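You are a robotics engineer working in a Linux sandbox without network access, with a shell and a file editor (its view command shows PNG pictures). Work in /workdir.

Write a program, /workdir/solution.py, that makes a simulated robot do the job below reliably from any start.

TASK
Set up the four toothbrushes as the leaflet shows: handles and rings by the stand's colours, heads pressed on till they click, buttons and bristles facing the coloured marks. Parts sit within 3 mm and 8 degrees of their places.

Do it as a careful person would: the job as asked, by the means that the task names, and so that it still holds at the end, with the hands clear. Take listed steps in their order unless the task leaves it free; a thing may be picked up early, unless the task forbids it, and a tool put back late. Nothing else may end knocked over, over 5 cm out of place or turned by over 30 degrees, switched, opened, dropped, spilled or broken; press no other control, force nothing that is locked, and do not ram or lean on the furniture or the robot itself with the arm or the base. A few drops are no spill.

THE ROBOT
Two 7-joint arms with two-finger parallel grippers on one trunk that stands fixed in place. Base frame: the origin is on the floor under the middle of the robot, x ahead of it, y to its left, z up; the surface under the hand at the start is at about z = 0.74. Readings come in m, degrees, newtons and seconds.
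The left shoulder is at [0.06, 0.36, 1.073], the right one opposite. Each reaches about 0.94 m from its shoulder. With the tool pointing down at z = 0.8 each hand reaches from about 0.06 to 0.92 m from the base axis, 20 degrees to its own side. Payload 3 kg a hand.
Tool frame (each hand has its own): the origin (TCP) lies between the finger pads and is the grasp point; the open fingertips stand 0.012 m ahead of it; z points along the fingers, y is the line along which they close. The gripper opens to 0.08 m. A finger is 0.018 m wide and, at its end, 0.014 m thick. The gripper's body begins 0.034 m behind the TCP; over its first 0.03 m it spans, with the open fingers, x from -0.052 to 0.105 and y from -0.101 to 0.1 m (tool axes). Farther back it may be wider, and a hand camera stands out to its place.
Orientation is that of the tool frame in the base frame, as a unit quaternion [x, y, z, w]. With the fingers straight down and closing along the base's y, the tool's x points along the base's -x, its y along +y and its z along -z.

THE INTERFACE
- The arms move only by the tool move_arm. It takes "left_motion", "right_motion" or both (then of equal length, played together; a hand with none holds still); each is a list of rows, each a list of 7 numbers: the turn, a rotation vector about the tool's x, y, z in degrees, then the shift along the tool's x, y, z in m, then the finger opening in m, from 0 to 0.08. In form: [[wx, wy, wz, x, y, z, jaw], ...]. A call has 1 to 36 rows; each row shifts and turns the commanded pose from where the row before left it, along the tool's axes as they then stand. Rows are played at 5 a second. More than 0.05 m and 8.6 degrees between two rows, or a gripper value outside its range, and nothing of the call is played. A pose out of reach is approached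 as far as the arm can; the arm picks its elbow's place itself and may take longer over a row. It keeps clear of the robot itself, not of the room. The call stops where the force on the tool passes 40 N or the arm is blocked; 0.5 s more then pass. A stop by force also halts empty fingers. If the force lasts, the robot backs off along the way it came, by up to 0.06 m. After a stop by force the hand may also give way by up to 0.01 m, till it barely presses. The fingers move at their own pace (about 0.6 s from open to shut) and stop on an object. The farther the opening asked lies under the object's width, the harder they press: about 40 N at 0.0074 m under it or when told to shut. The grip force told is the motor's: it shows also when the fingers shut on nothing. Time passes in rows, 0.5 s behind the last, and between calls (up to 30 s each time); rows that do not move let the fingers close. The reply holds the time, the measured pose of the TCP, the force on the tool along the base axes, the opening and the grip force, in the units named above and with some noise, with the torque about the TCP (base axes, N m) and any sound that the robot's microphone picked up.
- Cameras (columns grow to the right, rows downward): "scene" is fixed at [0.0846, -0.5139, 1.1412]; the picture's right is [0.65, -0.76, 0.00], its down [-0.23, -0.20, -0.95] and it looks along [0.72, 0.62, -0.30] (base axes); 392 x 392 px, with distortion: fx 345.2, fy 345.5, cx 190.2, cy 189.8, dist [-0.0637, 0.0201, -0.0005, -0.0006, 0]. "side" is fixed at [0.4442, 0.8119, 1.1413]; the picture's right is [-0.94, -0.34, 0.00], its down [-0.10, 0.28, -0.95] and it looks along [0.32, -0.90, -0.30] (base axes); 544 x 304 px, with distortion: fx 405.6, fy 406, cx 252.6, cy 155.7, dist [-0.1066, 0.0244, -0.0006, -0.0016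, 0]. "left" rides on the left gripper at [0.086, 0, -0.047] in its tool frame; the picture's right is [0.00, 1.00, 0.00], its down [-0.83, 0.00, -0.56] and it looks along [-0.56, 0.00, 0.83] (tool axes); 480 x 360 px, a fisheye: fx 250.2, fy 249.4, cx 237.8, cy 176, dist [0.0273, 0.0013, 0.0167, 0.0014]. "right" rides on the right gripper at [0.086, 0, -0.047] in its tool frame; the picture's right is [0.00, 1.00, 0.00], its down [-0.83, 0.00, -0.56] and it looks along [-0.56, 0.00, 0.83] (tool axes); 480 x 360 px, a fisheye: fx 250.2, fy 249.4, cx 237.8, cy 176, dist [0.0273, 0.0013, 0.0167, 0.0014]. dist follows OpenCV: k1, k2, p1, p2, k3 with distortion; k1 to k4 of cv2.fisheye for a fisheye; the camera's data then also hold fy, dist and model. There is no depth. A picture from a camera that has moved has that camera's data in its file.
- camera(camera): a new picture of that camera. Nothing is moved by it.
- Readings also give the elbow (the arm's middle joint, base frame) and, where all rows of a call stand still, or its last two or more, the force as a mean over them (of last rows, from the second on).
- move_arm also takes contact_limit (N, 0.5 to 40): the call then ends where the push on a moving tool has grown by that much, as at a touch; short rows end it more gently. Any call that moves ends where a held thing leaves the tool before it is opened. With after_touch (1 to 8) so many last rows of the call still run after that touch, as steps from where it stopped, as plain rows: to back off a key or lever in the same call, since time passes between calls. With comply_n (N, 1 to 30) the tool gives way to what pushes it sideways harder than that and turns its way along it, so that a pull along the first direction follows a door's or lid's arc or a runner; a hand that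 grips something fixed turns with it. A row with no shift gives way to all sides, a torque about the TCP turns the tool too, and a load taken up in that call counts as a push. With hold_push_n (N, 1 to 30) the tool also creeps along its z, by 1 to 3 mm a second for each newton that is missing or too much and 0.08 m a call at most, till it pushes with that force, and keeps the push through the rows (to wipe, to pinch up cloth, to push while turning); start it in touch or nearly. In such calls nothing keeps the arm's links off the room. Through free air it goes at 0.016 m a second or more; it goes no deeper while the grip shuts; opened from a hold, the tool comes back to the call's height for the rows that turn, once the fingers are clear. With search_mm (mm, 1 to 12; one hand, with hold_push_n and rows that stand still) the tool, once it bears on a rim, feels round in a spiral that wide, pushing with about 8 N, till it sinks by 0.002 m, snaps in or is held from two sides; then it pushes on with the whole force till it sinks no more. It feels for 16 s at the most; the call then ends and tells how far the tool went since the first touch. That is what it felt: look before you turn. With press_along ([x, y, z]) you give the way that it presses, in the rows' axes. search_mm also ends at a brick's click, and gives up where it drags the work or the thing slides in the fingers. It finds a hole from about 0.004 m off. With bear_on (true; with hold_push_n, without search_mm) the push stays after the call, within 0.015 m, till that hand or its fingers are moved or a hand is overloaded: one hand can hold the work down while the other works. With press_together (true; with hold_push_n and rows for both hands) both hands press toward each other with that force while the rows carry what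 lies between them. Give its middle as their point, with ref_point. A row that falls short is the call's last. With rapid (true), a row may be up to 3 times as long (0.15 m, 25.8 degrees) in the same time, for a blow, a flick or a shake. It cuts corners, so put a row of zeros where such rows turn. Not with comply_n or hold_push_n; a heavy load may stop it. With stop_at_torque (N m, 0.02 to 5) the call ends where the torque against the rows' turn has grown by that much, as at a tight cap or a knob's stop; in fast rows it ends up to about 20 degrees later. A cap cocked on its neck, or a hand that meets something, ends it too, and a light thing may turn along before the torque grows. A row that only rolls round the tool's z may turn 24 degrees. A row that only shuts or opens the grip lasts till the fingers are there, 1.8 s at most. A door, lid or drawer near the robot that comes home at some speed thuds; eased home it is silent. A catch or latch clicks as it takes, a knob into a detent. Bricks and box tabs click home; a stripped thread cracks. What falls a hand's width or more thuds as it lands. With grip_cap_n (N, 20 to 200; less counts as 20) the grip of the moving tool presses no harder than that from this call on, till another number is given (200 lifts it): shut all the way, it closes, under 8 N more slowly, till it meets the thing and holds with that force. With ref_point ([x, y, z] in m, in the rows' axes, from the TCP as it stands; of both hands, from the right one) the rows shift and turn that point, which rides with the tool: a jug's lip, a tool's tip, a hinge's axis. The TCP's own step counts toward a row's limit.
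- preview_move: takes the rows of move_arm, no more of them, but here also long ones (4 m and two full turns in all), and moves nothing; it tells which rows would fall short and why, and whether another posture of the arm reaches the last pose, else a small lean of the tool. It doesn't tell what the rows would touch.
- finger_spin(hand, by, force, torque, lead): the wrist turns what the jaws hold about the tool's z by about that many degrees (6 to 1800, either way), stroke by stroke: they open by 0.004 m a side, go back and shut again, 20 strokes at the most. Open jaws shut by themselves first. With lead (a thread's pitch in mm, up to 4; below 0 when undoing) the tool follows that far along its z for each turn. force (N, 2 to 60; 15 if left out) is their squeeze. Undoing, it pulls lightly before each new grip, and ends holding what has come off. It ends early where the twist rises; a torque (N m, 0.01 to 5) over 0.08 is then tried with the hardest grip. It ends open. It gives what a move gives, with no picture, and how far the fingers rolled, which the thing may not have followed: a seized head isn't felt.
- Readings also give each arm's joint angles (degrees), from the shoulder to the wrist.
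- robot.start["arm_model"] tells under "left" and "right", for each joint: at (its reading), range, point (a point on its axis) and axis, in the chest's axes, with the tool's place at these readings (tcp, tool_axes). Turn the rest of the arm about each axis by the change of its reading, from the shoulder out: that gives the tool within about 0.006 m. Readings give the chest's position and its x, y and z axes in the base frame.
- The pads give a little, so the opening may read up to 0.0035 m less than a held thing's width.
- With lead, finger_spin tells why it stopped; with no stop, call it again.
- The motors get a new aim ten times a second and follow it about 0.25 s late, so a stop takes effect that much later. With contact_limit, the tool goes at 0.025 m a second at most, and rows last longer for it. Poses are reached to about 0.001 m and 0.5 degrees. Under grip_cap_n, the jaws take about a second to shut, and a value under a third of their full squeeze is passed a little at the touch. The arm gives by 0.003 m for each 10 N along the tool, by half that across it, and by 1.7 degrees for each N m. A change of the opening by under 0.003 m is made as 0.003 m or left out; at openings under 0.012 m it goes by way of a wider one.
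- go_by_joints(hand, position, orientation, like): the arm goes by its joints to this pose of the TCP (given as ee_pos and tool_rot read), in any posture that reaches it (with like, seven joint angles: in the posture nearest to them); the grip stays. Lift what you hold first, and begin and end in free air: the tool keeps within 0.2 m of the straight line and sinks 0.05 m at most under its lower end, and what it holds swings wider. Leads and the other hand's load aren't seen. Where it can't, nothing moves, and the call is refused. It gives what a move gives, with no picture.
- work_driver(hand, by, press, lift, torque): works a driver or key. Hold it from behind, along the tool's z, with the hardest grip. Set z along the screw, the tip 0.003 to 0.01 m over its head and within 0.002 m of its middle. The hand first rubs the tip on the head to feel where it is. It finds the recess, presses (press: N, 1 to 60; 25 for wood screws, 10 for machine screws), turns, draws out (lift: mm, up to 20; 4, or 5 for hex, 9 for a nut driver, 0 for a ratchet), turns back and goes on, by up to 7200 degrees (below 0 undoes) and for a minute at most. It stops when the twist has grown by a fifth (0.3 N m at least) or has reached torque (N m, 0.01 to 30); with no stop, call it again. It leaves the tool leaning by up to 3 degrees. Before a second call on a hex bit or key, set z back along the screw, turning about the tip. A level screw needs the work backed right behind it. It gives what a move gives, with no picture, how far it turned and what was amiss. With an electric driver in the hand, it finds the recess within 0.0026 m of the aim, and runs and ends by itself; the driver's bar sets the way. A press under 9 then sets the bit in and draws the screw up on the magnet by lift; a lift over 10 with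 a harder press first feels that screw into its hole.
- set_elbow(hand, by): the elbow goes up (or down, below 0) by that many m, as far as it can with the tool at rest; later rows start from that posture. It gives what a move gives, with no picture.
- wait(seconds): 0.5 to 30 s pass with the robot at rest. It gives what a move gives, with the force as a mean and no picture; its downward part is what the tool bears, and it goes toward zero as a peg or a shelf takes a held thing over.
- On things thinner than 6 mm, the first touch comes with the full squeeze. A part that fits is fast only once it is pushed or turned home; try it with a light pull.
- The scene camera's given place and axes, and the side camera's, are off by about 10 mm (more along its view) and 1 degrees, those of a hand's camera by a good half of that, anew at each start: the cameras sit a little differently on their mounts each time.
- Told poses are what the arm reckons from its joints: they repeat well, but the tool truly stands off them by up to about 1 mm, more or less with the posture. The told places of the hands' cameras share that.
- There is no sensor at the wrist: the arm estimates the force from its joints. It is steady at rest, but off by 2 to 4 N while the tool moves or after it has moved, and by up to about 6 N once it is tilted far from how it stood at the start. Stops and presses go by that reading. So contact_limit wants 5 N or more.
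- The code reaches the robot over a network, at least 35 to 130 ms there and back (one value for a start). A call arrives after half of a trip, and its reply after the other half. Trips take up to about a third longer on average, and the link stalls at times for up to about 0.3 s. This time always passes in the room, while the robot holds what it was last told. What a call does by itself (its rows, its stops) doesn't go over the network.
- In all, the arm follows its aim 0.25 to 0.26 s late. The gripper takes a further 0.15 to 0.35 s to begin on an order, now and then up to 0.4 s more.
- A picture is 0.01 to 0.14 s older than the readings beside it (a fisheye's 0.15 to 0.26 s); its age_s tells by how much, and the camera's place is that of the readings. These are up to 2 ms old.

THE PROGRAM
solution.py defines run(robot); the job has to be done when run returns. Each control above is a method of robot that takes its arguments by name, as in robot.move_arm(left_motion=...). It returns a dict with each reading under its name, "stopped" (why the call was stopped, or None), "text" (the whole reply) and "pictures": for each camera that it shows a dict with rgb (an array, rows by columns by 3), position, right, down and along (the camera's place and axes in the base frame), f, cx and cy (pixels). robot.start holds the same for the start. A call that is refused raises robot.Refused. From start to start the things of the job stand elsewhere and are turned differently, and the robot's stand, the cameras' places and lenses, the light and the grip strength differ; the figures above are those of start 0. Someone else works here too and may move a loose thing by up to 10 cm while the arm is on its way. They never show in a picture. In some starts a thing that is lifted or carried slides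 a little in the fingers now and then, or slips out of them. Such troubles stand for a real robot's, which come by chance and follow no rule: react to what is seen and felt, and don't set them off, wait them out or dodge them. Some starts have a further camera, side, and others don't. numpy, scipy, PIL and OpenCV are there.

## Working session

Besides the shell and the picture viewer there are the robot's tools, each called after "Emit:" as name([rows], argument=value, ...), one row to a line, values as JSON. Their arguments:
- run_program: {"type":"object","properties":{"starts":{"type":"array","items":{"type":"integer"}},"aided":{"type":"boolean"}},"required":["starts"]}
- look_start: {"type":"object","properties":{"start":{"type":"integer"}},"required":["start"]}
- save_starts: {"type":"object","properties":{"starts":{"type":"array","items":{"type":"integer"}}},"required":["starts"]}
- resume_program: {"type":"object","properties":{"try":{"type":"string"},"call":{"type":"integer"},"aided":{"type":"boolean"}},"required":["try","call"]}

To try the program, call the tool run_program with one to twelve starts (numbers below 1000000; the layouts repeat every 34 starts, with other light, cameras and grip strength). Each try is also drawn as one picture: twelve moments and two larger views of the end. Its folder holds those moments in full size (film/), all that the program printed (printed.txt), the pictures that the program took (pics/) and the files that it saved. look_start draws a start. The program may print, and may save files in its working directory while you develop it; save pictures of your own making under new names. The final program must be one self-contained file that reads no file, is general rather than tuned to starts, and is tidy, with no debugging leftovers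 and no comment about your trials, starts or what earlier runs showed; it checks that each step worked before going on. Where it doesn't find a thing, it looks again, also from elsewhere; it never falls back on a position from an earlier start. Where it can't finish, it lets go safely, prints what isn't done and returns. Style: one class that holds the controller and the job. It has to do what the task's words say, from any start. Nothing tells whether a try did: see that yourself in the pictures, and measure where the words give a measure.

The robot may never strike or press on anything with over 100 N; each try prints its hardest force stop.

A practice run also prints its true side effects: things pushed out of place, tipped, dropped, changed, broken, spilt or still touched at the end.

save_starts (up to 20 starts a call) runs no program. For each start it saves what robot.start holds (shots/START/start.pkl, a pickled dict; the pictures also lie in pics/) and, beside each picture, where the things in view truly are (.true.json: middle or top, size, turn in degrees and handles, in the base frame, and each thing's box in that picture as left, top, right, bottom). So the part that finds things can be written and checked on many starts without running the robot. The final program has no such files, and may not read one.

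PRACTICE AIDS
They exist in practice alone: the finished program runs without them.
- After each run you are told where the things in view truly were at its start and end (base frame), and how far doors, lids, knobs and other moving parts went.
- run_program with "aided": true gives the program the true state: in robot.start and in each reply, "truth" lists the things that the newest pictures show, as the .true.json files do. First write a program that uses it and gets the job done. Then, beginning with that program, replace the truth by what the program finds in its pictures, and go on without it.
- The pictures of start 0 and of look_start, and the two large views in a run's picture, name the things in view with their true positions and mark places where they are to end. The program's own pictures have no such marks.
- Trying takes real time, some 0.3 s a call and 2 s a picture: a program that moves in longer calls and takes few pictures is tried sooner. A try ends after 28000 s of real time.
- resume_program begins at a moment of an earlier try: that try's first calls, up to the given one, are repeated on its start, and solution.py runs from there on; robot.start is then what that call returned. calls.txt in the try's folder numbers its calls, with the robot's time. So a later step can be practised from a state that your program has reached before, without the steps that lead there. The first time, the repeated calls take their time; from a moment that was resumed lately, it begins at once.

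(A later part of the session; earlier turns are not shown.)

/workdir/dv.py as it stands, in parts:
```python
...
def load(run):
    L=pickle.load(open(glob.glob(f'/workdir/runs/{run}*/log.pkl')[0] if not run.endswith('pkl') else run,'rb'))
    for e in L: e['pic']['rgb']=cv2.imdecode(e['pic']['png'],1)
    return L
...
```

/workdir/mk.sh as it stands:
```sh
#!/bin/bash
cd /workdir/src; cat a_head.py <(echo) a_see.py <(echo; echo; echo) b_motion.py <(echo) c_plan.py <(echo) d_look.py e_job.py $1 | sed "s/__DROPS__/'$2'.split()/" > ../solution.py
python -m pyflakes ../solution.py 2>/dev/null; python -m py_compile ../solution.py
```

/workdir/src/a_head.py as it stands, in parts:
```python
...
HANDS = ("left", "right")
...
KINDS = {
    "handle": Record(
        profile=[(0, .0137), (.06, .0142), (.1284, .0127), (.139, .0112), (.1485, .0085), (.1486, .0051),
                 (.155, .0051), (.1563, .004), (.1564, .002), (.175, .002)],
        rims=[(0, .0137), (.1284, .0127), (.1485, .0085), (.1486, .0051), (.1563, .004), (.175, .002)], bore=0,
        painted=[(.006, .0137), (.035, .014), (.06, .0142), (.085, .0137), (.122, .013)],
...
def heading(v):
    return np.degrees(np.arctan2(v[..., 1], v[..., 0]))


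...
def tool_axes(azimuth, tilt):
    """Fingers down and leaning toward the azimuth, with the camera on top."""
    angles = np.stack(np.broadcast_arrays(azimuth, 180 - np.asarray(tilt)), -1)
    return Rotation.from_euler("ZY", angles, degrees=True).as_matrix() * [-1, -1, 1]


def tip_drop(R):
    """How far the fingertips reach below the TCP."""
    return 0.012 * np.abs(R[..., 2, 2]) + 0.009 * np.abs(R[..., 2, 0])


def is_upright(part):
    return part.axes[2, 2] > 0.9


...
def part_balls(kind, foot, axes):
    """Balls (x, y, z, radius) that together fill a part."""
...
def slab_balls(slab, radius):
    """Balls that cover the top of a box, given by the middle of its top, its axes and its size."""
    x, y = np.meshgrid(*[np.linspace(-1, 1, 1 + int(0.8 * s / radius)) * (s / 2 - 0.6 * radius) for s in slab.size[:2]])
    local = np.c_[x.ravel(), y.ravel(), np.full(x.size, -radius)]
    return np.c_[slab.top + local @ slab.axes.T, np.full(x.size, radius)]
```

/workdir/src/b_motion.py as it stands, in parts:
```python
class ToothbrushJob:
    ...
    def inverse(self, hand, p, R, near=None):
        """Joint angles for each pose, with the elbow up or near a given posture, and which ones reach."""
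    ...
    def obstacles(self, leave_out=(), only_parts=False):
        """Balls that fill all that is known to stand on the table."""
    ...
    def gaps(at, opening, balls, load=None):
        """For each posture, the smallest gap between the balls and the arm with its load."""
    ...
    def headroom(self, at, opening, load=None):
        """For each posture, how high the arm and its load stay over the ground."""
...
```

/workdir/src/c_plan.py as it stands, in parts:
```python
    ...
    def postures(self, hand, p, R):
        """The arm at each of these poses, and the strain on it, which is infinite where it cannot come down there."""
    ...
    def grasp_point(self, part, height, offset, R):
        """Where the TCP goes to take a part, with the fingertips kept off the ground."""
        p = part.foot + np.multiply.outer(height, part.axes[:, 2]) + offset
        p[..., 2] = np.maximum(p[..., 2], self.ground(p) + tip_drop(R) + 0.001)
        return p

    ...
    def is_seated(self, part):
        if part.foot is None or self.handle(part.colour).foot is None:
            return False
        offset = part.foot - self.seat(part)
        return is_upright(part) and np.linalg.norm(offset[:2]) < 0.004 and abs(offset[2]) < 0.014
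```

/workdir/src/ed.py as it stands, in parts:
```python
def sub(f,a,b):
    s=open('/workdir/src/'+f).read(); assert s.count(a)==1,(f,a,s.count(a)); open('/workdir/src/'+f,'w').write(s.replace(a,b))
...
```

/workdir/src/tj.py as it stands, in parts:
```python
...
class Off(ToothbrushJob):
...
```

```bash
cd /workdir/src && cat tj.py && cat t_mv.py && (timeout 550 python t_mc.py none 'range(0,17)' 0 > /tmp/none_a.txt 2>&1 & timeout 550 python t_mc.py none 'range(17,34)' 0 > /tmp/none_b.txt 2>&1; wait; cat /tmp/none_a.txt /tmp/none_b.txt)
```

```text
import sys,time,pickle,glob; sys.path.insert(0,'/workdir')
exec(''.join(open('/workdir/src/'+f).read()+'\n' for f in ('a_head.py','a_see.py','b_motion.py','c_plan.py','d_look.py','e_job.py')))
from dv import load
from mont import mont
from lay import start,truth
np.set_printoptions(suppress=True,linewidth=200,precision=4,legacy='1.25')
exec(open('/workdir/src/tl.py').read().split("precision=4)\n")[1])
class Off(ToothbrushJob):
    verbose=0
    def __init__(s): super().__init__(Record(start=start(0))); s.notes={}
    def look_at(s,*a): return []
    def note(s,tag,part,*a):
        if tag=='locate':
            fit,fits=a; far=[f.score for f in fits if f.score and (np.linalg.norm(f.foot-fit.foot)>.008)]
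            s.notes.setdefault(id(part),[]).append(f"{fit.score:.2f}({getattr(fit,'paint',0):.2f})/{max(far,default=0):.2f}")
        if tag=='button': s.notes[id(part)].append(f'b{a[1]:.2f}')
def errs(J,T):
    out=[]
    for p in J.parts:
        if p.foot is None: out.append(f'{p.colour} {p.kind} MISSING {J.notes.get(id(p))}'); continue
        c=[tpose(t) for t in T if tpose(t)[0]==p.kind and (p.kind=='head' or p.colour in t['name'])]; c=min(c,key=lambda x:np.linalg.norm(x[1]-p.foot))
        out.append(f"{p.colour[0]}{p.kind[:2]} {np.linalg.norm(p.foot-c[1])*1e3:.1f}"+(f" {wrap(heading(p.axes[:,0])-heading(c[2][:,0])):+.0f}d" if p.kind!='ring' else '')+' '+' '.join(J.notes.get(id(p),[])))
    return out
def setup(run):
    L=load(run); J=Off(); views(L,J.mount); V={h:[e['v'] for e in L if e['cam']==h and e['tag']=='survey'] for h in HANDS}
    J.stand=max(filter(None,map(find_stand,J.sights(V['left'][:3]))),key=lambda s:s.support)
    for h in HANDS: J.calibrate(h,V[h][:7])
    return L,J,V
from tj import *
ims=[]
for f in sorted(glob.glob(f'/tmp/f_{sys.argv[1]}*.pkl'))[:12]:
    J=Off(); J.stand,J.board,J.leaflet,J.parts,i=pickle.load(open(f,'rb')); p=J.parts[i]; im=np.full((330,330,3),40,np.uint8)
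    c=p.foot+p.axes[:,2]*KINDS[p.kind].length/2
    def d(B,col):
        for b in B[np.argsort(B[:,2])]: cv2.circle(im,(int(165-(b[1]-c[1])*1100),int(165-(b[0]-c[0])*1100)),int(b[3]*1100),[int(np.clip(x*(0.5+(b[2]-.72)*12),0,255)) for x in col],-1)
    d(J.obstacles([p]),(150,150,150)); d(part_balls(p.kind,p.foot,p.axes),(0,0,255)); cv2.putText(im,f[7:-4]+str(c.round(2)),(4,14),0,.45,(0,255,255)); ims.append(im)
while len(ims)%4: ims.append(im*0)
cv2.imwrite('/workdir/v/a.png',np.vstack([np.hstack(ims[i:i+4]) for i in range(0,len(ims),4)]))
0 True 13 pha~ 11s
1 True 12  10s
2 True 12  11s
3 True 13 gha~ 12s
4 True 12  13s
5 True 13  10s
6 True 15 gha~ bri~ ghe~ 12s
7 True 12  10s
8 True 13 phe~ 11s
9 True 12  13s
10 True 13 ghe~ 10s
11 True 12  10s
12 True 12  11s
13 True 12  14s
14 True 14 bri~ ghe~ 13s
15 True 13 gha~ 11s
16 True 13 gha~ 12s
0 0
17 True 12  10s
18 True 12  14s
19 True 12  10s
20 True 12  11s
21 True 14 phe~ ghe~ 11s
22 True 12  10s
23 True 13 gha~ 11s
24 True 12  10s
25 True 12  14s
26 True 12  10s
27 True 13 gha~ 11s
28 True 12  10s
29 True 12  8s
30 True 12  11s
31 True 12  11s
32 True 12  10s
33 True 13 phe~ 12s
0 0
```

```bash
cd /workdir/src && ls /tmp/f_*.pkl; cat > t_why.py <<'EOF'
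from tj import *
for f in sorted(glob.glob(f'/tmp/f_{sys.argv[1]}*.pkl')):
    J=Off(); J.stand,J.board,J.leaflet,J.parts,i=pickle.load(open(f,'rb')); part=J.parts[i]
    self=J; balls=J.obstacles([part])
    shape, upright, along = KINDS[part.kind], is_upright(part), part.axes[:, 2]
    skews = (0, -25, 25, -50, 50) if part.kind == "head" else (0,)
    turns = np.arange(0, 360, 15) if upright else np.add.outer((0, 180), skews).ravel()
    tilts = (-35, -20, 0, 20, 35, 45, 50, 65)
    height, turn, tilt = np.transpose(list(product(shape.holds, turns, tilts)))
    R = tool_axes(heading(along) + turn, tilt)
    p = self.grasp_point(part, height, 0, R)
    skew = np.arcsin(np.abs(R[:, :, 1] @ along))
    radius = np.interp(height - 0.009, *np.transpose(shape.profile))
    opening = 2 * radius / np.cos(skew) + 0.022 * np.tan(skew) + 0.012
    bite = part.foot[2] + height * along[2] - p[:, 2] + tip_drop(R)
    own=part_balls(part.kind, part.foot, part.axes)
    print(f,part.foot,'hd',heading(along),'setbacks',part.setbacks, 'seated',[q.kind[:2]+q.colour[0] for q in J.parts if J.is_seated(q)])
    for hand in HANDS:
        at,cost=self.postures(hand,p,R)
        g=self.gaps(at,opening,balls); g2=self.gaps(at,opening,own); gp=self.gaps(at,opening,J.obstacles([part],True)); hr=self.headroom(at,opening)
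        ok=np.isfinite(cost)&(bite>.0025)
        print('  ',hand,'reach',np.isfinite(cost).sum(),'bite',ok.sum(),'room',(ok&(hr>.0005)).sum(),'own',(ok&(hr>.0005)&(g2>.0015)).sum(),'parts',(ok&(hr>.0005)&(g2>.0015)&(gp>.0015)).sum(),'all',(ok&(hr>.0005)&(g2>.0015)&(g>.0015)).sum(), 'best gap',g[ok&(hr>.0005)&(g2>.0015)].max(initial=-1).round(4))
EOF
timeout 200 python t_why.py head
```

```text
/tmp/f_head1.pkl
/tmp/f_head10.pkl
/tmp/f_head20.pkl
/tmp/f_head24.pkl
/tmp/f_head33.pkl
/tmp/f_head7.pkl
/tmp/f_head9.pkl
/tmp/f_head1.pkl [0.825  0.0242 0.7775] hd -166.26840724105983 setbacks 2 seated ['hab', 'hag', 'hap', 'hao', 'rib', 'rig', 'rip', 'rio', 'heg', 'hep', 'heo']
   left reach 117 bite 117 room 85 own 69 parts 0 all 0 best gap -0.0132
   right reach 113 bite 113 room 80 own 62 parts 0 all 0 best gap -0.0132
/tmp/f_head10.pkl [ 0.7452 -0.0008  0.7775] hd -23.962150493430748 setbacks 1 seated ['hab', 'hag', 'hap', 'hao', 'rib', 'rig', 'rip', 'rio', 'heb']
   left reach 134 bite 134 room 121 own 101 parts 4 all 2 best gap 0.0043
   right reach 134 bite 134 room 122 own 100 parts 2 all 2 best gap 0.0043
/tmp/f_head20.pkl [ 0.7292 -0.2469  0.7615] hd 97.37598832361901 setbacks 2 seated ['hab', 'hag', 'hap', 'hao', 'rib', 'rig', 'rip', 'rio', 'heb', 'heg', 'heo']
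   left reach 21 bite 21 room 16 own 9 parts 9 all 0 best gap 0.0011
   right reach 212 bite 212 room 164 own 137 parts 127 all 0 best gap 0.0015
/tmp/f_head24.pkl [ 0.7506 -0.0307  0.7615] hd -45.31804875333321 setbacks 2 seated ['hab', 'hag', 'hap', 'hao', 'rib', 'rig', 'rip', 'rio', 'heb', 'hep', 'heo']
   left reach 94 bite 94 room 66 own 60 parts 56 all 0 best gap 0.0013
   right reach 140 bite 140 room 109 own 97 parts 91 all 0 best gap 0.0013
/tmp/f_head33.pkl [ 0.8495 -0.0028  0.7775] hd -24.39707042560406 setbacks 2 seated ['hab', 'hag', 'hap', 'hao', 'rib', 'rig', 'rip', 'rio', 'heb', 'heg', 'heo']
   left reach 20 bite 20 room 19 own 19 parts 0 all 0 best gap 0.0009
   right reach 29 bite 29 room 23 own 19 parts 0 all 0 best gap 0.0009
/tmp/f_head7.pkl [ 0.7209 -0.2225  0.7475] hd 100.23322035627841 setbacks 2 seated ['hab', 'hag', 'hap', 'hao', 'rib', 'rig', 'rip', 'rio', 'heb', 'heg', 'hep']
   left reach 45 bite 45 room 4 own 2 parts 2 all 0 best gap -0.0029
   right reach 219 bite 219 room 13 own 9 parts 7 all 0 best gap -0.0022
/tmp/f_head9.pkl [ 0.7831 -0.0853  0.7475] hd -50.258286294161486 setbacks 2 seated ['hab', 'hag', 'hap', 'hao', 'rib', 'rig', 'rip', 'rio', 'heg', 'hep', 'heo']
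   left reach 32 bite 32 room 0 own 0 parts 0 all 0 best gap -1.0
   right reach 132 bite 132 room 27 own 23 parts 9 all 0 best gap -0.0094
```

```bash
cd /workdir/src && cat ed.py && python - <<'EOF'
from ed import *
sub('a_head.py','''    """Balls that cover the top of a box, given by the middle of its top, its axes and its size."""''','''    """Balls that lie just under the top of a box, given by the middle of its top, its axes and its size."""''')
sub('a_head.py','np.full(x.size, -radius)]','np.full(x.size, -radius - 0.002)]')
EOF
timeout 200 python t_why.py head | grep -v '^/' ; cd .. && ./mk.sh z_dev.py "ring head" && cat ev.sh && cat tr.sh
```

```text
def sub(f,a,b):
    s=open('/workdir/src/'+f).read(); assert s.count(a)==1,(f,a,s.count(a)); open('/workdir/src/'+f,'w').write(s.replace(a,b))
def between(f,a,z,b):
    "replace from the start of a up to the start of z (None: the end)"
    s=open('/workdir/src/'+f).read(); assert s.count(a)==1,(f,a,s.count(a)); i=s.index(a); j=len(s) if z is None else s.index(z,i+1)
    open('/workdir/src/'+f,'w').write(s[:i]+b+s[j:])
   left reach 117 bite 117 room 85 own 69 parts 0 all 0 best gap -0.0132
   right reach 113 bite 113 room 80 own 62 parts 0 all 0 best gap -0.0132
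   left reach 134 bite 134 room 121 own 101 parts 4 all 3 best gap 0.006
   right reach 134 bite 134 room 122 own 100 parts 2 all 2 best gap 0.006
   left reach 21 bite 21 room 16 own 9 parts 9 all 1 best gap 0.003
   right reach 212 bite 212 room 164 own 137 parts 127 all 17 best gap 0.0033
   left reach 94 bite 94 room 66 own 60 parts 56 all 3 best gap 0.0033
   right reach 140 bite 140 room 109 own 97 parts 91 all 10 best gap 0.0033
   left reach 20 bite 20 room 19 own 19 parts 0 all 0 best gap 0.0009
   right reach 29 bite 29 room 23 own 19 parts 0 all 0 best gap 0.0009
   left reach 45 bite 45 room 4 own 2 parts 2 all 0 best gap -0.0029
   right reach 219 bite 219 room 13 own 9 parts 7 all 0 best gap -0.0019
   left reach 32 bite 32 room 0 own 0 parts 0 all 0 best gap -1.0
   right reach 132 bite 132 room 27 own 23 parts 9 all 0 best gap -0.0074
#!/bin/bash
# ev.sh run : events without the routine ones
grep -n "RESCUE\|TROUBLE\|DROP\|setdown\|letgo\|!!\|nudged\|more\|Error\|refused${2:+\\|$2}" runs/$1/dev.txt | grep -v "snap" | cut -c1-${3:-150}
#!/bin/bash
# tr.sh run before after : context of the troubles
grep -v "button\|locate" runs/$1/dev.txt | cut -c1-${4:-140} | grep -B$2 -A$3 "TROUBLE"
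```

Emit:
run_program(starts=[217,218,219,220], aided=true)

```text
start 217: the program ran to its end; ended at 1487 s after 1001 calls; force stops 0; side effects: none; picture: runs/019_start217/film.png
truly, at the start (base frame, m): blue toothbrush handle middle [0.776, 0.282, 0.828], turned -57.0 degrees; blue marker ring middle [0.622, -0.237, 0.768], turned -94.0 degrees; green toothbrush handle middle [0.898, 0.463, 0.828], turned -163.0 degrees; green marker ring middle [0.629, -0.138, 0.768], turned -94.0 degrees; pink toothbrush handle middle [0.701, 0.468, 0.828], turned -88.0 degrees; pink marker ring middle [0.618, -0.287, 0.768], turned -94.0 degrees; orange toothbrush handle middle [0.834, 0.28, 0.828], turned -133.0 degrees; orange marker ring middle [0.625, -0.188, 0.768], turned -94.0 degrees; brush head middle [0.683, -0.141, 0.79], turned -114.0 degrees; brush head middle [0.679, -0.192, 0.79], turned -79.0 degrees; brush head middle [0.676, -0.241, 0.79], turned -94.0 degrees; brush head middle [0.673, -0.292, 0.79], turned -64.0 degrees; brush head board middle [0.651, -0.214, 0.754], turned -94.0 degrees; toothbrush charging stand middle [0.778, 0.1, 0.755], turned -90.0 degrees
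truly, at the end (base frame, m): blue toothbrush handle middle [0.786, 0.187, 0.835], turned -90.0 degrees; blue marker ring middle [0.786, 0.187, 0.9], turned -89.0 degrees; green toothbrush handle middle [0.786, 0.128, 0.835], turned -90.0 degrees; green marker ring middle [0.786, 0.128, 0.9], turned -69.0 degrees; pink toothbrush handle middle [0.786, 0.071, 0.835], turned -89.0 degrees; pink marker ring middle [0.786, 0.071, 0.9], turned -83.0 degrees; orange toothbrush handle middle [0.786, 0.014, 0.835], turned -87.0 degrees; orange marker ring middle [0.786, 0.014, 0.9], turned 15.0 degrees; brush head middle [0.785, 0.187, 0.94], turned -90.0 degrees; brush head middle [0.784, 0.128, 0.94], turned -91.0 degrees; brush head middle [0.784, 0.071, 0.94], turned -91.0 degrees; brush head middle [0.784, 0.014, 0.94], turned -93.0 degrees
Looking again: there is no free way.
Looking again: the orange handle has slipped out of the fingers.
Looking again: the orange ring has slipped out of the fingers.
Looking again: the head for the blue handle has slipped out of the fingers.
All four toothbrushes are set up.
moves 19 ['TROUBLE there is no free way', 'TROUBLE the orange handle has slipped out of the fingers', 'TROUBLE the orange ring has slipped out of the fingers', 'TROUBLE the head for the blue handle has slipped out of the finge']

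start 218: the program ran to its end; ended at 1004 s after 697 calls; force stops 0; side effects: none; picture: runs/019_start218/film.png
truly, at the start (base frame, m): blue toothbrush handle middle [0.622, 0.193, 0.828], turned -53.0 degrees; blue marker ring middle [0.689, -0.266, 0.768], turned -78.0 degrees; green toothbrush handle middle [0.924, 0.309, 0.828], turned -87.0 degrees; green marker ring middle [0.668, -0.168, 0.768], turned -78.0 degrees; pink toothbrush handle middle [0.759, 0.334, 0.828], turned -63.0 degrees; pink marker ring middle [0.699, -0.315, 0.768], turned -78.0 degrees; orange toothbrush handle middle [0.824, 0.317, 0.828], turned -71.0 degrees; orange marker ring middle [0.678, -0.217, 0.768], turned -78.0 degrees; brush head middle [0.721, -0.156, 0.79], turned -98.0 degrees; brush head middle [0.731, -0.206, 0.79], turned -63.0 degrees; brush head middle [0.742, -0.254, 0.79], turned -78.0 degrees; brush head middle [0.753, -0.304, 0.79], turned -48.0 degrees; brush head board middle [0.711, -0.236, 0.754], turned -78.0 degrees; toothbrush charging stand middle [0.828, 0.05, 0.755], turned -90.0 degrees
truly, at the end (base frame, m): blue toothbrush handle middle [0.836, 0.137, 0.835], turned -91.0 degrees; blue marker ring middle [0.836, 0.137, 0.9], turned -55.0 degrees; green toothbrush handle middle [1.048, 0.303, 0.754], turned -129.0 degrees; green marker ring middle [0.668, -0.168, 0.768], turned -78.0 degrees; pink toothbrush handle middle [0.836, 0.021, 0.835], turned -90.0 degrees; pink marker ring middle [0.837, 0.021, 0.9], turned -92.0 degrees; orange toothbrush handle middle [0.836, -0.037, 0.835], turned -90.0 degrees; orange marker ring middle [0.837, -0.037, 0.9], turned -82.0 degrees; brush head middle [0.834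, 0.137, 0.94], turned -91.0 degrees; brush head middle [0.731, -0.206, 0.79], turned -63.0 degrees; brush head middle [0.835, 0.021, 0.94], turned -92.0 degrees; brush head middle [0.835, -0.037, 0.94], turned -89.0 degrees
Looking again: the green handle has slipped out of the fingers.
Looking again: the green handle is not to be seen or not to be reached.
Looking again: the green handle is not to be seen or not to be reached.
Looking again: the green handle is not to be seen or not to be reached.
Looking again: the head for the orange handle has slipped out of the fingers.
Not done: green handle, green ring, head for the green handle.
moves 12 ['TROUBLE the green handle has slipped out of the fingers', 'TROUBLE the green handle is not to be seen or not to be reached', 'TROUBLE the green handle is not to be seen or not to be reached', 'TROUBLE the green handle is not to be seen or not to be reached', 'TROUBLE the head for the orange handle has slipped out of the fin']

start 219: the program ran to its end; ended at 1352 s after 916 calls; force stops 0; side effects: tb ring orange on the floor; picture: runs/019_start219/film.png
truly, at the start (base frame, m): blue toothbrush handle middle [0.673, 0.185, 0.828], turned -34.0 degrees; blue marker ring middle [0.747, -0.309, 0.768], turned -70.0 degrees; green toothbrush handle middle [0.801, 0.397, 0.828], turned -150.0 degrees; green marker ring middle [0.713, -0.215, 0.768], turned -70.0 degrees; pink toothbrush handle middle [0.736, 0.425, 0.828], turned -118.0 degrees; pink marker ring middle [0.765, -0.356, 0.768], turned -70.0 degrees; orange toothbrush handle middle [0.915, 0.26, 0.828], turned -110.0 degrees; orange marker ring middle [0.73, -0.262, 0.768], turned -70.0 degrees; brush head middle [0.764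, -0.196, 0.79], turned -90.0 degrees; brush head middle [0.781, -0.244, 0.79], turned -55.0 degrees; brush head middle [0.798, -0.291, 0.79], turned -70.0 degrees; brush head middle [0.816, -0.338, 0.79], turned -40.0 degrees
truly, at the end (base frame, m): blue toothbrush handle middle [0.786, 0.136, 0.835], turned -90.0 degrees; blue marker ring middle [0.786, 0.136, 0.9], turned -79.0 degrees; green toothbrush handle middle [0.787, 0.079, 0.835], turned -90.0 degrees; green marker ring middle [0.786, 0.079, 0.9], turned -45.0 degrees; pink toothbrush handle middle [0.787, 0.021, 0.835], turned -90.0 degrees; pink marker ring middle [0.787, 0.021, 0.9], turned -74.0 degrees; orange toothbrush handle middle [0.786, -0.037, 0.836], turned -91.0 degrees; orange marker ring middle [-0.27, 0.968, 0.009], turned 115.0 degrees; brush head middle [0.785, 0.136, 0.94], turned -90.0 degrees; brush head middle [0.785, 0.079, 0.94], turned -89.0 degrees; brush head middle [0.785, 0.021, 0.94], turned -90.0 degrees; brush head middle [0.816, -0.338, 0.79], turned -40.0 degrees
Looking again: the orange ring has slipped out of the fingers.
Looking again: the orange ring is not to be seen or not to be reached.
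Looking again: the orange ring is not where it was.
Looking again: the orange ring is not where it was.
Looking again: the orange ring is not where it was.
Not done: orange ring, head for the orange handle.
moves 16 ['TROUBLE the orange ring has slipped out of the fingers', 'TROUBLE the orange ring is not to be seen or not to be reached', 'TROUBLE the orange ring is not where it was', 'TROUBLE the orange ring is not where it was', 'TROUBLE the orange ring is not where it was']

start 220: the program ran to its end; ended at 1443 s after 965 calls; force stops 0; side effects: none; picture: runs/019_start220/film.png
truly, at the start (base frame, m): blue toothbrush handle middle [0.643, 0.286, 0.828], turned -93.0 degrees; blue marker ring middle [0.719, -0.296, 0.768], turned -109.0 degrees; green toothbrush handle middle [0.894, 0.331, 0.828], turned -161.0 degrees; green marker ring middle [0.752, -0.201, 0.768], turned -109.0 degrees; pink toothbrush handle middle [0.731, 0.411, 0.828], turned -47.0 degrees; pink marker ring middle [0.702, -0.343, 0.768], turned -109.0 degrees; orange toothbrush handle middle [0.652, 0.211, 0.828], turned -133.0 degrees; orange marker ring middle [0.735, -0.249, 0.768], turned -109.0 degrees; brush head middle [0.803, -0.219, 0.79], turned -129.0 degrees; brush head middle [0.786, -0.267, 0.79], turned -94.0 degrees; brush head middle [0.77, -0.314, 0.79], turned -109.0 degrees; brush head middle [0.753, -0.362, 0.79], turned -79.0 degrees; brush head board middle [0.753, -0.282, 0.754], turned -109.0 degrees; toothbrush charging stand middle [0.778, 0.05, 0.755], turned -90.0 degrees
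truly, at the end (base frame, m): blue toothbrush handle middle [0.786, 0.136, 0.835], turned -90.0 degrees; blue marker ring middle [0.786, 0.137, 0.9], turned -80.0 degrees; green toothbrush handle middle [0.787, 0.08, 0.835], turned -92.0 degrees; green marker ring middle [0.787, 0.08, 0.9], turned -93.0 degrees; pink toothbrush handle middle [0.786, 0.022, 0.835], turned -92.0 degrees; pink marker ring middle [0.786, 0.021, 0.9], turned -64.0 degrees; orange toothbrush handle middle [0.787, -0.037, 0.835], turned -90.0 degrees; orange marker ring middle [0.787, -0.037, 0.9], turned -90.0 degrees; brush head middle [0.785, 0.08, 0.94], turned -91.0 degrees; brush head middle [0.632, 0.046, 0.747], turned -137.0 degrees; brush head middle [0.785, 0.022, 0.94], turned -90.0 degrees; brush head middle [0.785, -0.037, 0.94], turned -91.0 degrees
Looking again: the pink ring has slipped out of the fingers.
Looking again: the head for the green handle has slipped out of the fingers.
Looking again: the head for the green handle is not where it was.
Looking again: the head for the green handle is not where it was.
Looking again: the head for the blue handle is not where it was.
Not done: head for the blue handle.
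moves 19 ['TROUBLE the pink ring has slipped out of the fingers', 'TROUBLE the head for the green handle has slipped out of the fing', 'TROUBLE the head for the green handle is not where it was', 'TROUBLE the head for the green handle is not where it was', 'TROUBLE the head for the blue handle is not where it was']
```

```bash
cd /workdir && for s in 217 218 219 220; do echo == $s; ./ev.sh 019_start$s; done
```

```text
== 217
91: 374 refused it found no way there; nothing moved
92: 374 refused it found no way there; nothing moved
93: 374 refused it found no way there; nothing moved
94: 374 refused it found no way there; nothing moved
95: 374 refused it found no way there; nothing moved
96: 374 refused it found no way there; nothing moved
97: 374 TROUBLE there is no free way
98: 374   setdown [0.628 0.04 0.74] up 1.00 cost 0.6
101: 440   letgo [0.6286 0.0404 0.7403] up 1.00 z 0.8753 F [2.7 0.5 0.1] w 0.0245
132: 579    !! heard: thud
133: 579    !! stopped in row 3 (right hand): the held thing left the tool; the commanded pose is now the measured one
134: 580 TROUBLE the orange handle has slipped out of the fingers
201: 834 DROP ring [0.701 -0.093 0.871]
202: 835    !! heard: thud
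203: 838 TROUBLE the orange ring has slipped out of the fingers
314:1190 DROP head [0.698 -0.093 0.877]
315:1192    !! heard: thud
316:1195 TROUBLE the head for the blue handle has slipped out of the fingers
== 218
45: 156    !! stopped in row 6 (left hand): the held thing left the tool; the commanded pose is now the measured one
46: 157 TROUBLE the green handle has slipped out of the fingers
89: 316 TROUBLE the green handle is not to be seen or not to be reached
106: 382 TROUBLE the green handle is not to be seen or not to be reached
123: 455 TROUBLE the green handle is not to be seen or not to be reached
198: 712 DROP head [0.754 -0.303 0.835]
199: 717 TROUBLE the head for the orange handle has slipped out of the fingers
== 219
126: 419 DROP ring [0.747 -0.192 0.903]
127: 420    !! heard: thud
128: 421    !! heard: thud thud
129: 422 TROUBLE the orange ring has slipped out of the fingers
209: 768 TROUBLE the orange ring is not to be seen or not to be reached
232: 852 MOVE orange ring right tilt -35 az -180 h 0.0040 RESCUE open 0.029 cost 3.0 up 0.22 [0.753 -0.046 0.775]
234: 864 TROUBLE the orange ring is not where it was
257: 952 MOVE orange ring left tilt -35 az 180 h 0.0040 RESCUE open 0.029 cost 2.5 up -0.03 [0.748 -0.043 0.778]
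259: 968 TROUBLE the orange ring is not where it was
285:1061 MOVE orange ring right tilt -35 az -180 h 0.0040 RESCUE open 0.029 cost 2.0 up -0.15 [0.747 -0.043 0.778]
287:1083 TROUBLE the orange ring is not where it was
== 220
113: 414 DROP ring [0.739 -0.184 0.89]
114: 415    !! heard: thud
115: 418 TROUBLE the pink ring has slipped out of the fingers
207: 706 DROP head [0.787 -0.267 0.834]
208: 711 TROUBLE the head for the green handle has slipped out of the fingers
244: 834 MOVE green head right tilt -20 az 168 h 0.0200 RESCUE open 0.026 cost 1.8 up 0.39 [0.772 -0.273 0.76]
246: 844 TROUBLE the head for the green handle is not where it was
264: 919 MOVE green head right tilt -20 az 168 h 0.0200 RESCUE open 0.026 cost 1.9 up 0.33 [0.773 -0.273 0.76]
268: 938 TROUBLE the head for the green handle is not where it was
286:1014 MOVE green head right tilt -20 az 167 h 0.0200 RESCUE open 0.026 cost 1.9 up 0.23 [0.773 -0.273 0.761]
292:1039   setdown [0.667 -0.0 0.75] up -0.00 cost 0.4
295:1052   letgo [0.6663 0.0004 0.7483] up -0.00 z 0.7548 F [-0.1 0.8 3.4] w 0.0127
316:1149 MOVE blue head left tilt -20 az -165 h 0.0490 RESCUE open 0.020 cost 1.5 up -0.02 [0.667 0.001 0.753]
318:1165 TROUBLE the head for the blue handle is not where it was
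338:1254 MOVE blue head left tilt -20 az -165 h 0.0490 RESCUE open 0.020 cost 2.0 up 0.17 [0.611 -0.008 0.746]
344:1285   setdown [0.656 0.022 0.752] up 0.00 cost 0.4
347:1299   letgo [0.656 0.0213 0.7504] up 0.00 z 0.7551 F [-0.4 -3.0 3.8] w 0.0084
```

View /workdir/runs/019_start218/film.png

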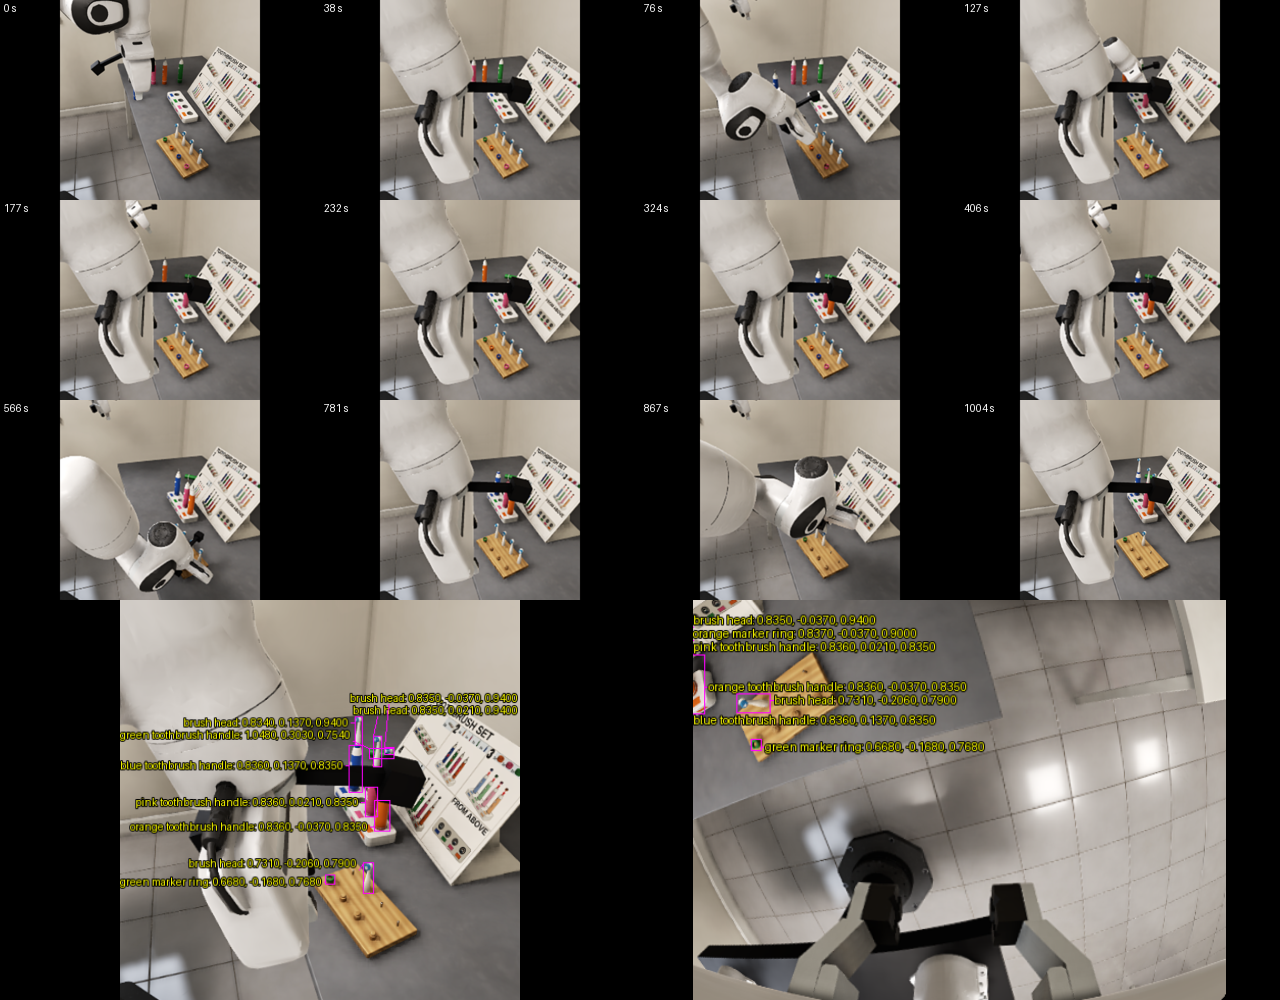

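```bash
cd /workdir && sed -n 36,92p runs/019_start218/dev.txt | cut -c1-170; sed -n 84,100p runs/019_start217/dev.txt | cut -c1-170
```

```text
 121   20 hold sup 0.83 d [0.2 0.4 -0.1] rot  err [-0.2 0.2 0.3] yaw+0 
 127    down [0.0 0.0 0.0] -0.0 z 0.8814 F [0.7 2.5 -0.1] w 0.0245 q [32 56 -12 76 -7 10 -156]
 128   21 hold sup 0.84 d [0.4 -0.1 0.0] rot  err [-0.3 -0.1 -0.5] yaw+0 
 133   22 examine sup 0.73 d [-0.3 0.1 0.0] rot  err [-0.4 0.3 -0.5] yaw+0 
 133 MOVE green handle left tilt 40 az -29 h 0.1330 turn -6 seat  [0.923 0.31 0.74]
 142   23 examine sup 0.79 d [0.8 -0.6 0.0] rot  err [-0.2 0.4 -0.5] yaw+3 
 144   24 examine sup 0.77 d [-0.1 0.3 0.0] rot  err [-0.3 0.7 -0.5] yaw+3 
 152   25 examine sup 0.81 d [0.0 -0.2 0.0] rot  err [-0.3 0.5 -0.5] yaw+3 
 154    shut z 0.8732 F [-0.1 1.7 1.1] w 0.0245 q [-26 73 46 63 -36 24 -202]
 156    !! stopped in row 6 (left hand): the held thing left the tool; the commanded pose is now the measured one
 157 TROUBLE the green handle has slipped out of the fingers
 209   33 locate blue handle 1 0.78 [0.622 0.193 0.74] sup 0.78 paint 0.70 hd -143 up 1.00
 209     button 219 0.45
 209   33 locate pink handle 1 0.73 [0.836 0.021 0.748] sup 0.73 paint 0.62 hd -179 up 1.00
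 209     button 180 0.38
 209   33 locate orange handle 1 0.79 [0.823 0.317 0.74] sup 0.79 paint 0.88 hd -161 up 1.00
 209     button 201 0.56
 209   33 locate green handle 1 0.04 [0.834 0.079 0.746] sup 0.24 paint 0.04 hd -174 up 1.00
 209   33 locate green handle 4 0.23 [1.004 0.321 0.74] sup 0.23 paint 0.27 hd 0 up 1.00
 209   33 locate green handle 8 0.74 [0.978 0.359 0.756] sup 0.74 paint 0.82 hd -130 up -0.00
 225   35 locate blue ring 9 0.92 [0.689 -0.266 0.764] sup 0.92 paint 0.70 hd 0 up 1.00
 225   35 locate green ring 6 0.86 [0.668 -0.168 0.764] sup 0.86 paint 0.61 hd 0 up 1.00
 225   35 locate pink ring 9 0.79 [0.699 -0.314 0.764] sup 0.79 paint 0.79 hd 0 up 1.00
 225   35 locate orange ring 9 0.82 [0.678 -0.217 0.764] sup 0.82 paint 0.80 hd 0 up 1.00
 225   35 locate pink head 4 0.85 [0.744 -0.254 0.754] sup 0.85 paint 0.64 hd -167 up 1.00
 225   35 locate orange head 4 0.83 [0.754 -0.303 0.754] sup 0.83 paint 0.83 hd -138 up 1.00
 225   35 locate green head 1 0.80 [0.733 -0.205 0.754] sup 0.80 paint 0.60 hd -152 up 1.00
 225   35 locate blue head 4 0.82 [0.722 -0.156 0.754] sup 0.82 paint 0.75 hd 173 up 1.00
 225 SURVEY pha:[-0.0 0.1 0.0]/1
 225 MOVE blue handle left tilt 40 az 24 h 0.1330 turn -38 seat  [0.622 0.193 0.74]
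 239   36 examine sup 0.75 d [0.9 0.6 0.0] rot  err [0.6 0.7 -0.5] yaw+1 
 241   37 examine sup 0.77 d [-0.0 -0.3 0.0] rot  err [0.5 0.4 -0.5] yaw+1 
 249   38 examine sup 0.80 d [-0.3 0.1 0.0] rot  err [0.2 0.5 -0.5] yaw+1 
 251    shut z 0.873 F [-1.2 0.3 -0.1] w 0.0248 q [80 41 -58 136 0 -4 -120]
 254   39 hold sup 0.79 d [-0.6 -1.1 0.9] rot [-0.6 0.3 0.0] err [0.1 0.1 1.0] yaw+1 
 261   40 hold sup 0.86 d [1.6 -0.4 -0.9] rot [-0.2 -0.7 -0.0] err [0.1 -0.0 0.2] yaw+1 TILT 1 
 261   40 well ('sup 0.98' [0.7 0.6 1.0])
 263   41 hold sup 0.87 d [-0.3 0.2 -0.0] rot  err [-0.2 -0.1 0.1] yaw+0 
 269    down [0.0 0.0 0.0] -0.0 z 0.881 F [0.2 0.7 0.4] w 0.0248 q [17 49 -2 90 -4 2 -174]
 270   42 hold sup 0.88 d [-0.2 -0.1 0.2] rot  err [-0.5 -0.0 -0.4] yaw+0 
 275   43 examine sup 0.75 d [-0.4 0.3 0.0] rot  err [-0.2 0.7 -0.5] yaw-0 
 275 MOVE orange handle left tilt 40 az 35 h 0.1330 turn -19 seat  [0.823 0.317 0.74]
 281   44 examine sup 0.84 d [0.7 -0.1 0.0] rot  err [-0.1 -0.0 -0.5] yaw+0 
 283   45 examine sup 0.81 d [-0.0 -0.3 0.0] rot  err [-0.2 -0.3 -0.5] yaw+0 
 291   46 examine sup 0.83 d [0.2 -0.0 0.0] rot  err [-0.0 -0.3 -0.5] yaw+0 
 293    shut z 0.8727 F [-1.4 1.2 0.1] w 0.0248 q [36 51 -37 96 -12 14 -117]
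 296   47 hold sup 0.85 d [0.9 -0.7 -0.2] rot [-0.4 -0.4 -0.0] err [-0.2 0.2 -0.0] yaw+0 
 302   48 hold sup 0.85 d [-0.1 -0.0 0.1] rot  err [0.3 -0.1 0.7] yaw+1 
 302   48 well ('sup 0.98' [-0.8 -0.3 0.8])
 304   49 hold sup 0.89 d [-0.0 0.0 -0.0] rot  err [0.3 0.6 -0.0] yaw+1 
 310    down [0.0 0.0 0.0] 0.1 z 0.8809 F [-0.9 1.8 3.2] w 0.0248 q [44 70 -27 50 -11 38 -118]
 312   50 hold sup 0.87 d [-0.4 -0.3 0.3] rot  err [0.0 -0.3 -0.1] yaw+0 
 316   51 examine sup 0.79 d [0.1 -0.0 0.0] rot  err [-0.2 0.0 -0.5] yaw+0 
 316 TROUBLE the green handle is not to be seen or not to be reached
 367   59 locate blue handle 1 0.75 [0.835 0.138 0.748] sup 0.75 paint 0.53 hd 180 up 1.00
 367     button 180 0.58
 367   59 locate green handle 1 0.76 [0.979 0.359 0.755] sup 0.76 paint 0.82 hd -132 up -0.01
 348   56 examine sup 0.68 d [0.5 -1.1 0.0] rot  err [0.1 0.3 -0.5] yaw-4 
 348 MOVE orange handle left tilt 50 az -31 h 0.1320 turn 42 seat  [0.834 0.28 0.74]
 360   57 examine sup 0.78 d [0.1 0.1 0.0] rot  err [0.1 0.0 -0.5] yaw+1 
 361   58 examine sup 0.75 d [-0.2 -0.1 0.0] rot  err [-0.1 -0.1 -0.5] yaw+1 
 369   59 examine sup 0.86 d [0.4 0.2 0.0] rot  err [0.3 0.1 -0.5] yaw+1 
 371    shut z 0.8718 F [0.1 -1.9 -0.4] w 0.0248 q [-34 61 40 94 -45 -4 -188]
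 374   60 hold sup 0.76 d [-0.2 -0.0 -0.1] rot  err [0.1 0.8 0.3] yaw+0 
 374 refused it found no way there; nothing moved
 374 refused it found no way there; nothing moved
 374 refused it found no way there; nothing moved
 374 refused it found no way there; nothing moved
 374 refused it found no way there; nothing moved
 374 refused it found no way there; nothing moved
 374 TROUBLE there is no free way
 374   setdown [0.628 0.04 0.74] up 1.00 cost 0.6
 433   61 hold sup 0.85 d [-0.4 0.5 -3.0] rot  err [-0.3 0.0 0.2] yaw+0 
 435   62 hold sup 0.85 d [-0.0 -0.0 -0.2] rot  err [0.2 0.1 0.5] yaw-0 
```

```bash
cd /workdir/src && cat > t_r.py <<'EOF'
from tj import *
J=Off()
print(np.degrees(J.arms['left'].limits))
for tilt in (20,35,45,50,55,60,65,70,75,80):
  out=[]
  for az in (0,-20,-40,20,40):
    x=np.arange(.8,1.15,.005); R=tool_axes(az,tilt); p=np.c_[x,np.full(len(x),.36),np.full(len(x),max(.754,.741+tip_drop(R)))]
    q,ok=J.inverse('left',p,R); at,c=J.postures('left',p,np.broadcast_to(R,(len(x),3,3))); hr=J.headroom(at,.05)
    out.append('%.3f/%.3f(%.3f)'%(x[ok].max(initial=0),x[np.isfinite(c)].max(initial=0),hr[np.isfinite(c)][-1] if np.isfinite(c).any() else 0))
  print(tilt,*out)
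EOF
timeout 200 python t_r.py
```

```text
[[-164.  164.]
 [ -99.   99.]
 [-164.  164.]
 [   6.  174.]
 [-164.  164.]
 [ -33.  179.]
 [-209.  119.]]
20 0.915/0.915(0.001) 0.910/0.910(0.001) 0.870/0.870(0.001) 0.910/0.910(0.001) 0.900/0.900(0.001)
35 0.940/0.940(0.001) 0.935/0.935(0.001) 0.850/0.850(0.001) 0.935/0.935(0.001) 0.925/0.925(0.001)
45 0.945/0.945(0.001) 0.935/0.935(0.001) 0.815/0.815(0.001) 0.945/0.945(0.001) 0.930/0.930(0.001)
50 0.945/0.945(0.001) 0.930/0.930(0.001) 0.000/0.000(0.000) 0.945/0.945(0.001) 0.935/0.935(0.001)
55 0.945/0.945(-0.003) 0.920/0.920(-0.015) 0.000/0.000(0.000) 0.945/0.945(-0.013) 0.935/0.935(-0.003)
60 0.935/0.935(-0.018) 0.900/0.900(-0.036) 0.000/0.000(0.000) 0.940/0.940(-0.014) 0.935/0.935(-0.009)
65 0.925/0.925(-0.038) 0.880/0.880(-0.057) 0.000/0.000(0.000) 0.940/0.880(-0.060) 0.935/0.935(-0.015)
70 0.000/0.000(0.000) 0.870/0.870(-0.059) 0.000/0.000(0.000) 0.940/0.940(-0.020) 0.935/0.930(-0.020)
75 0.000/0.000(0.000) 0.000/0.000(0.000) 0.000/0.000(0.000) 0.000/0.000(0.000) 0.930/0.930(-0.025)
80 0.000/0.000(0.000) 0.000/0.000(0.000) 0.000/0.000(0.000) 0.000/0.000(0.000) 0.930/0.925(-0.030)
```

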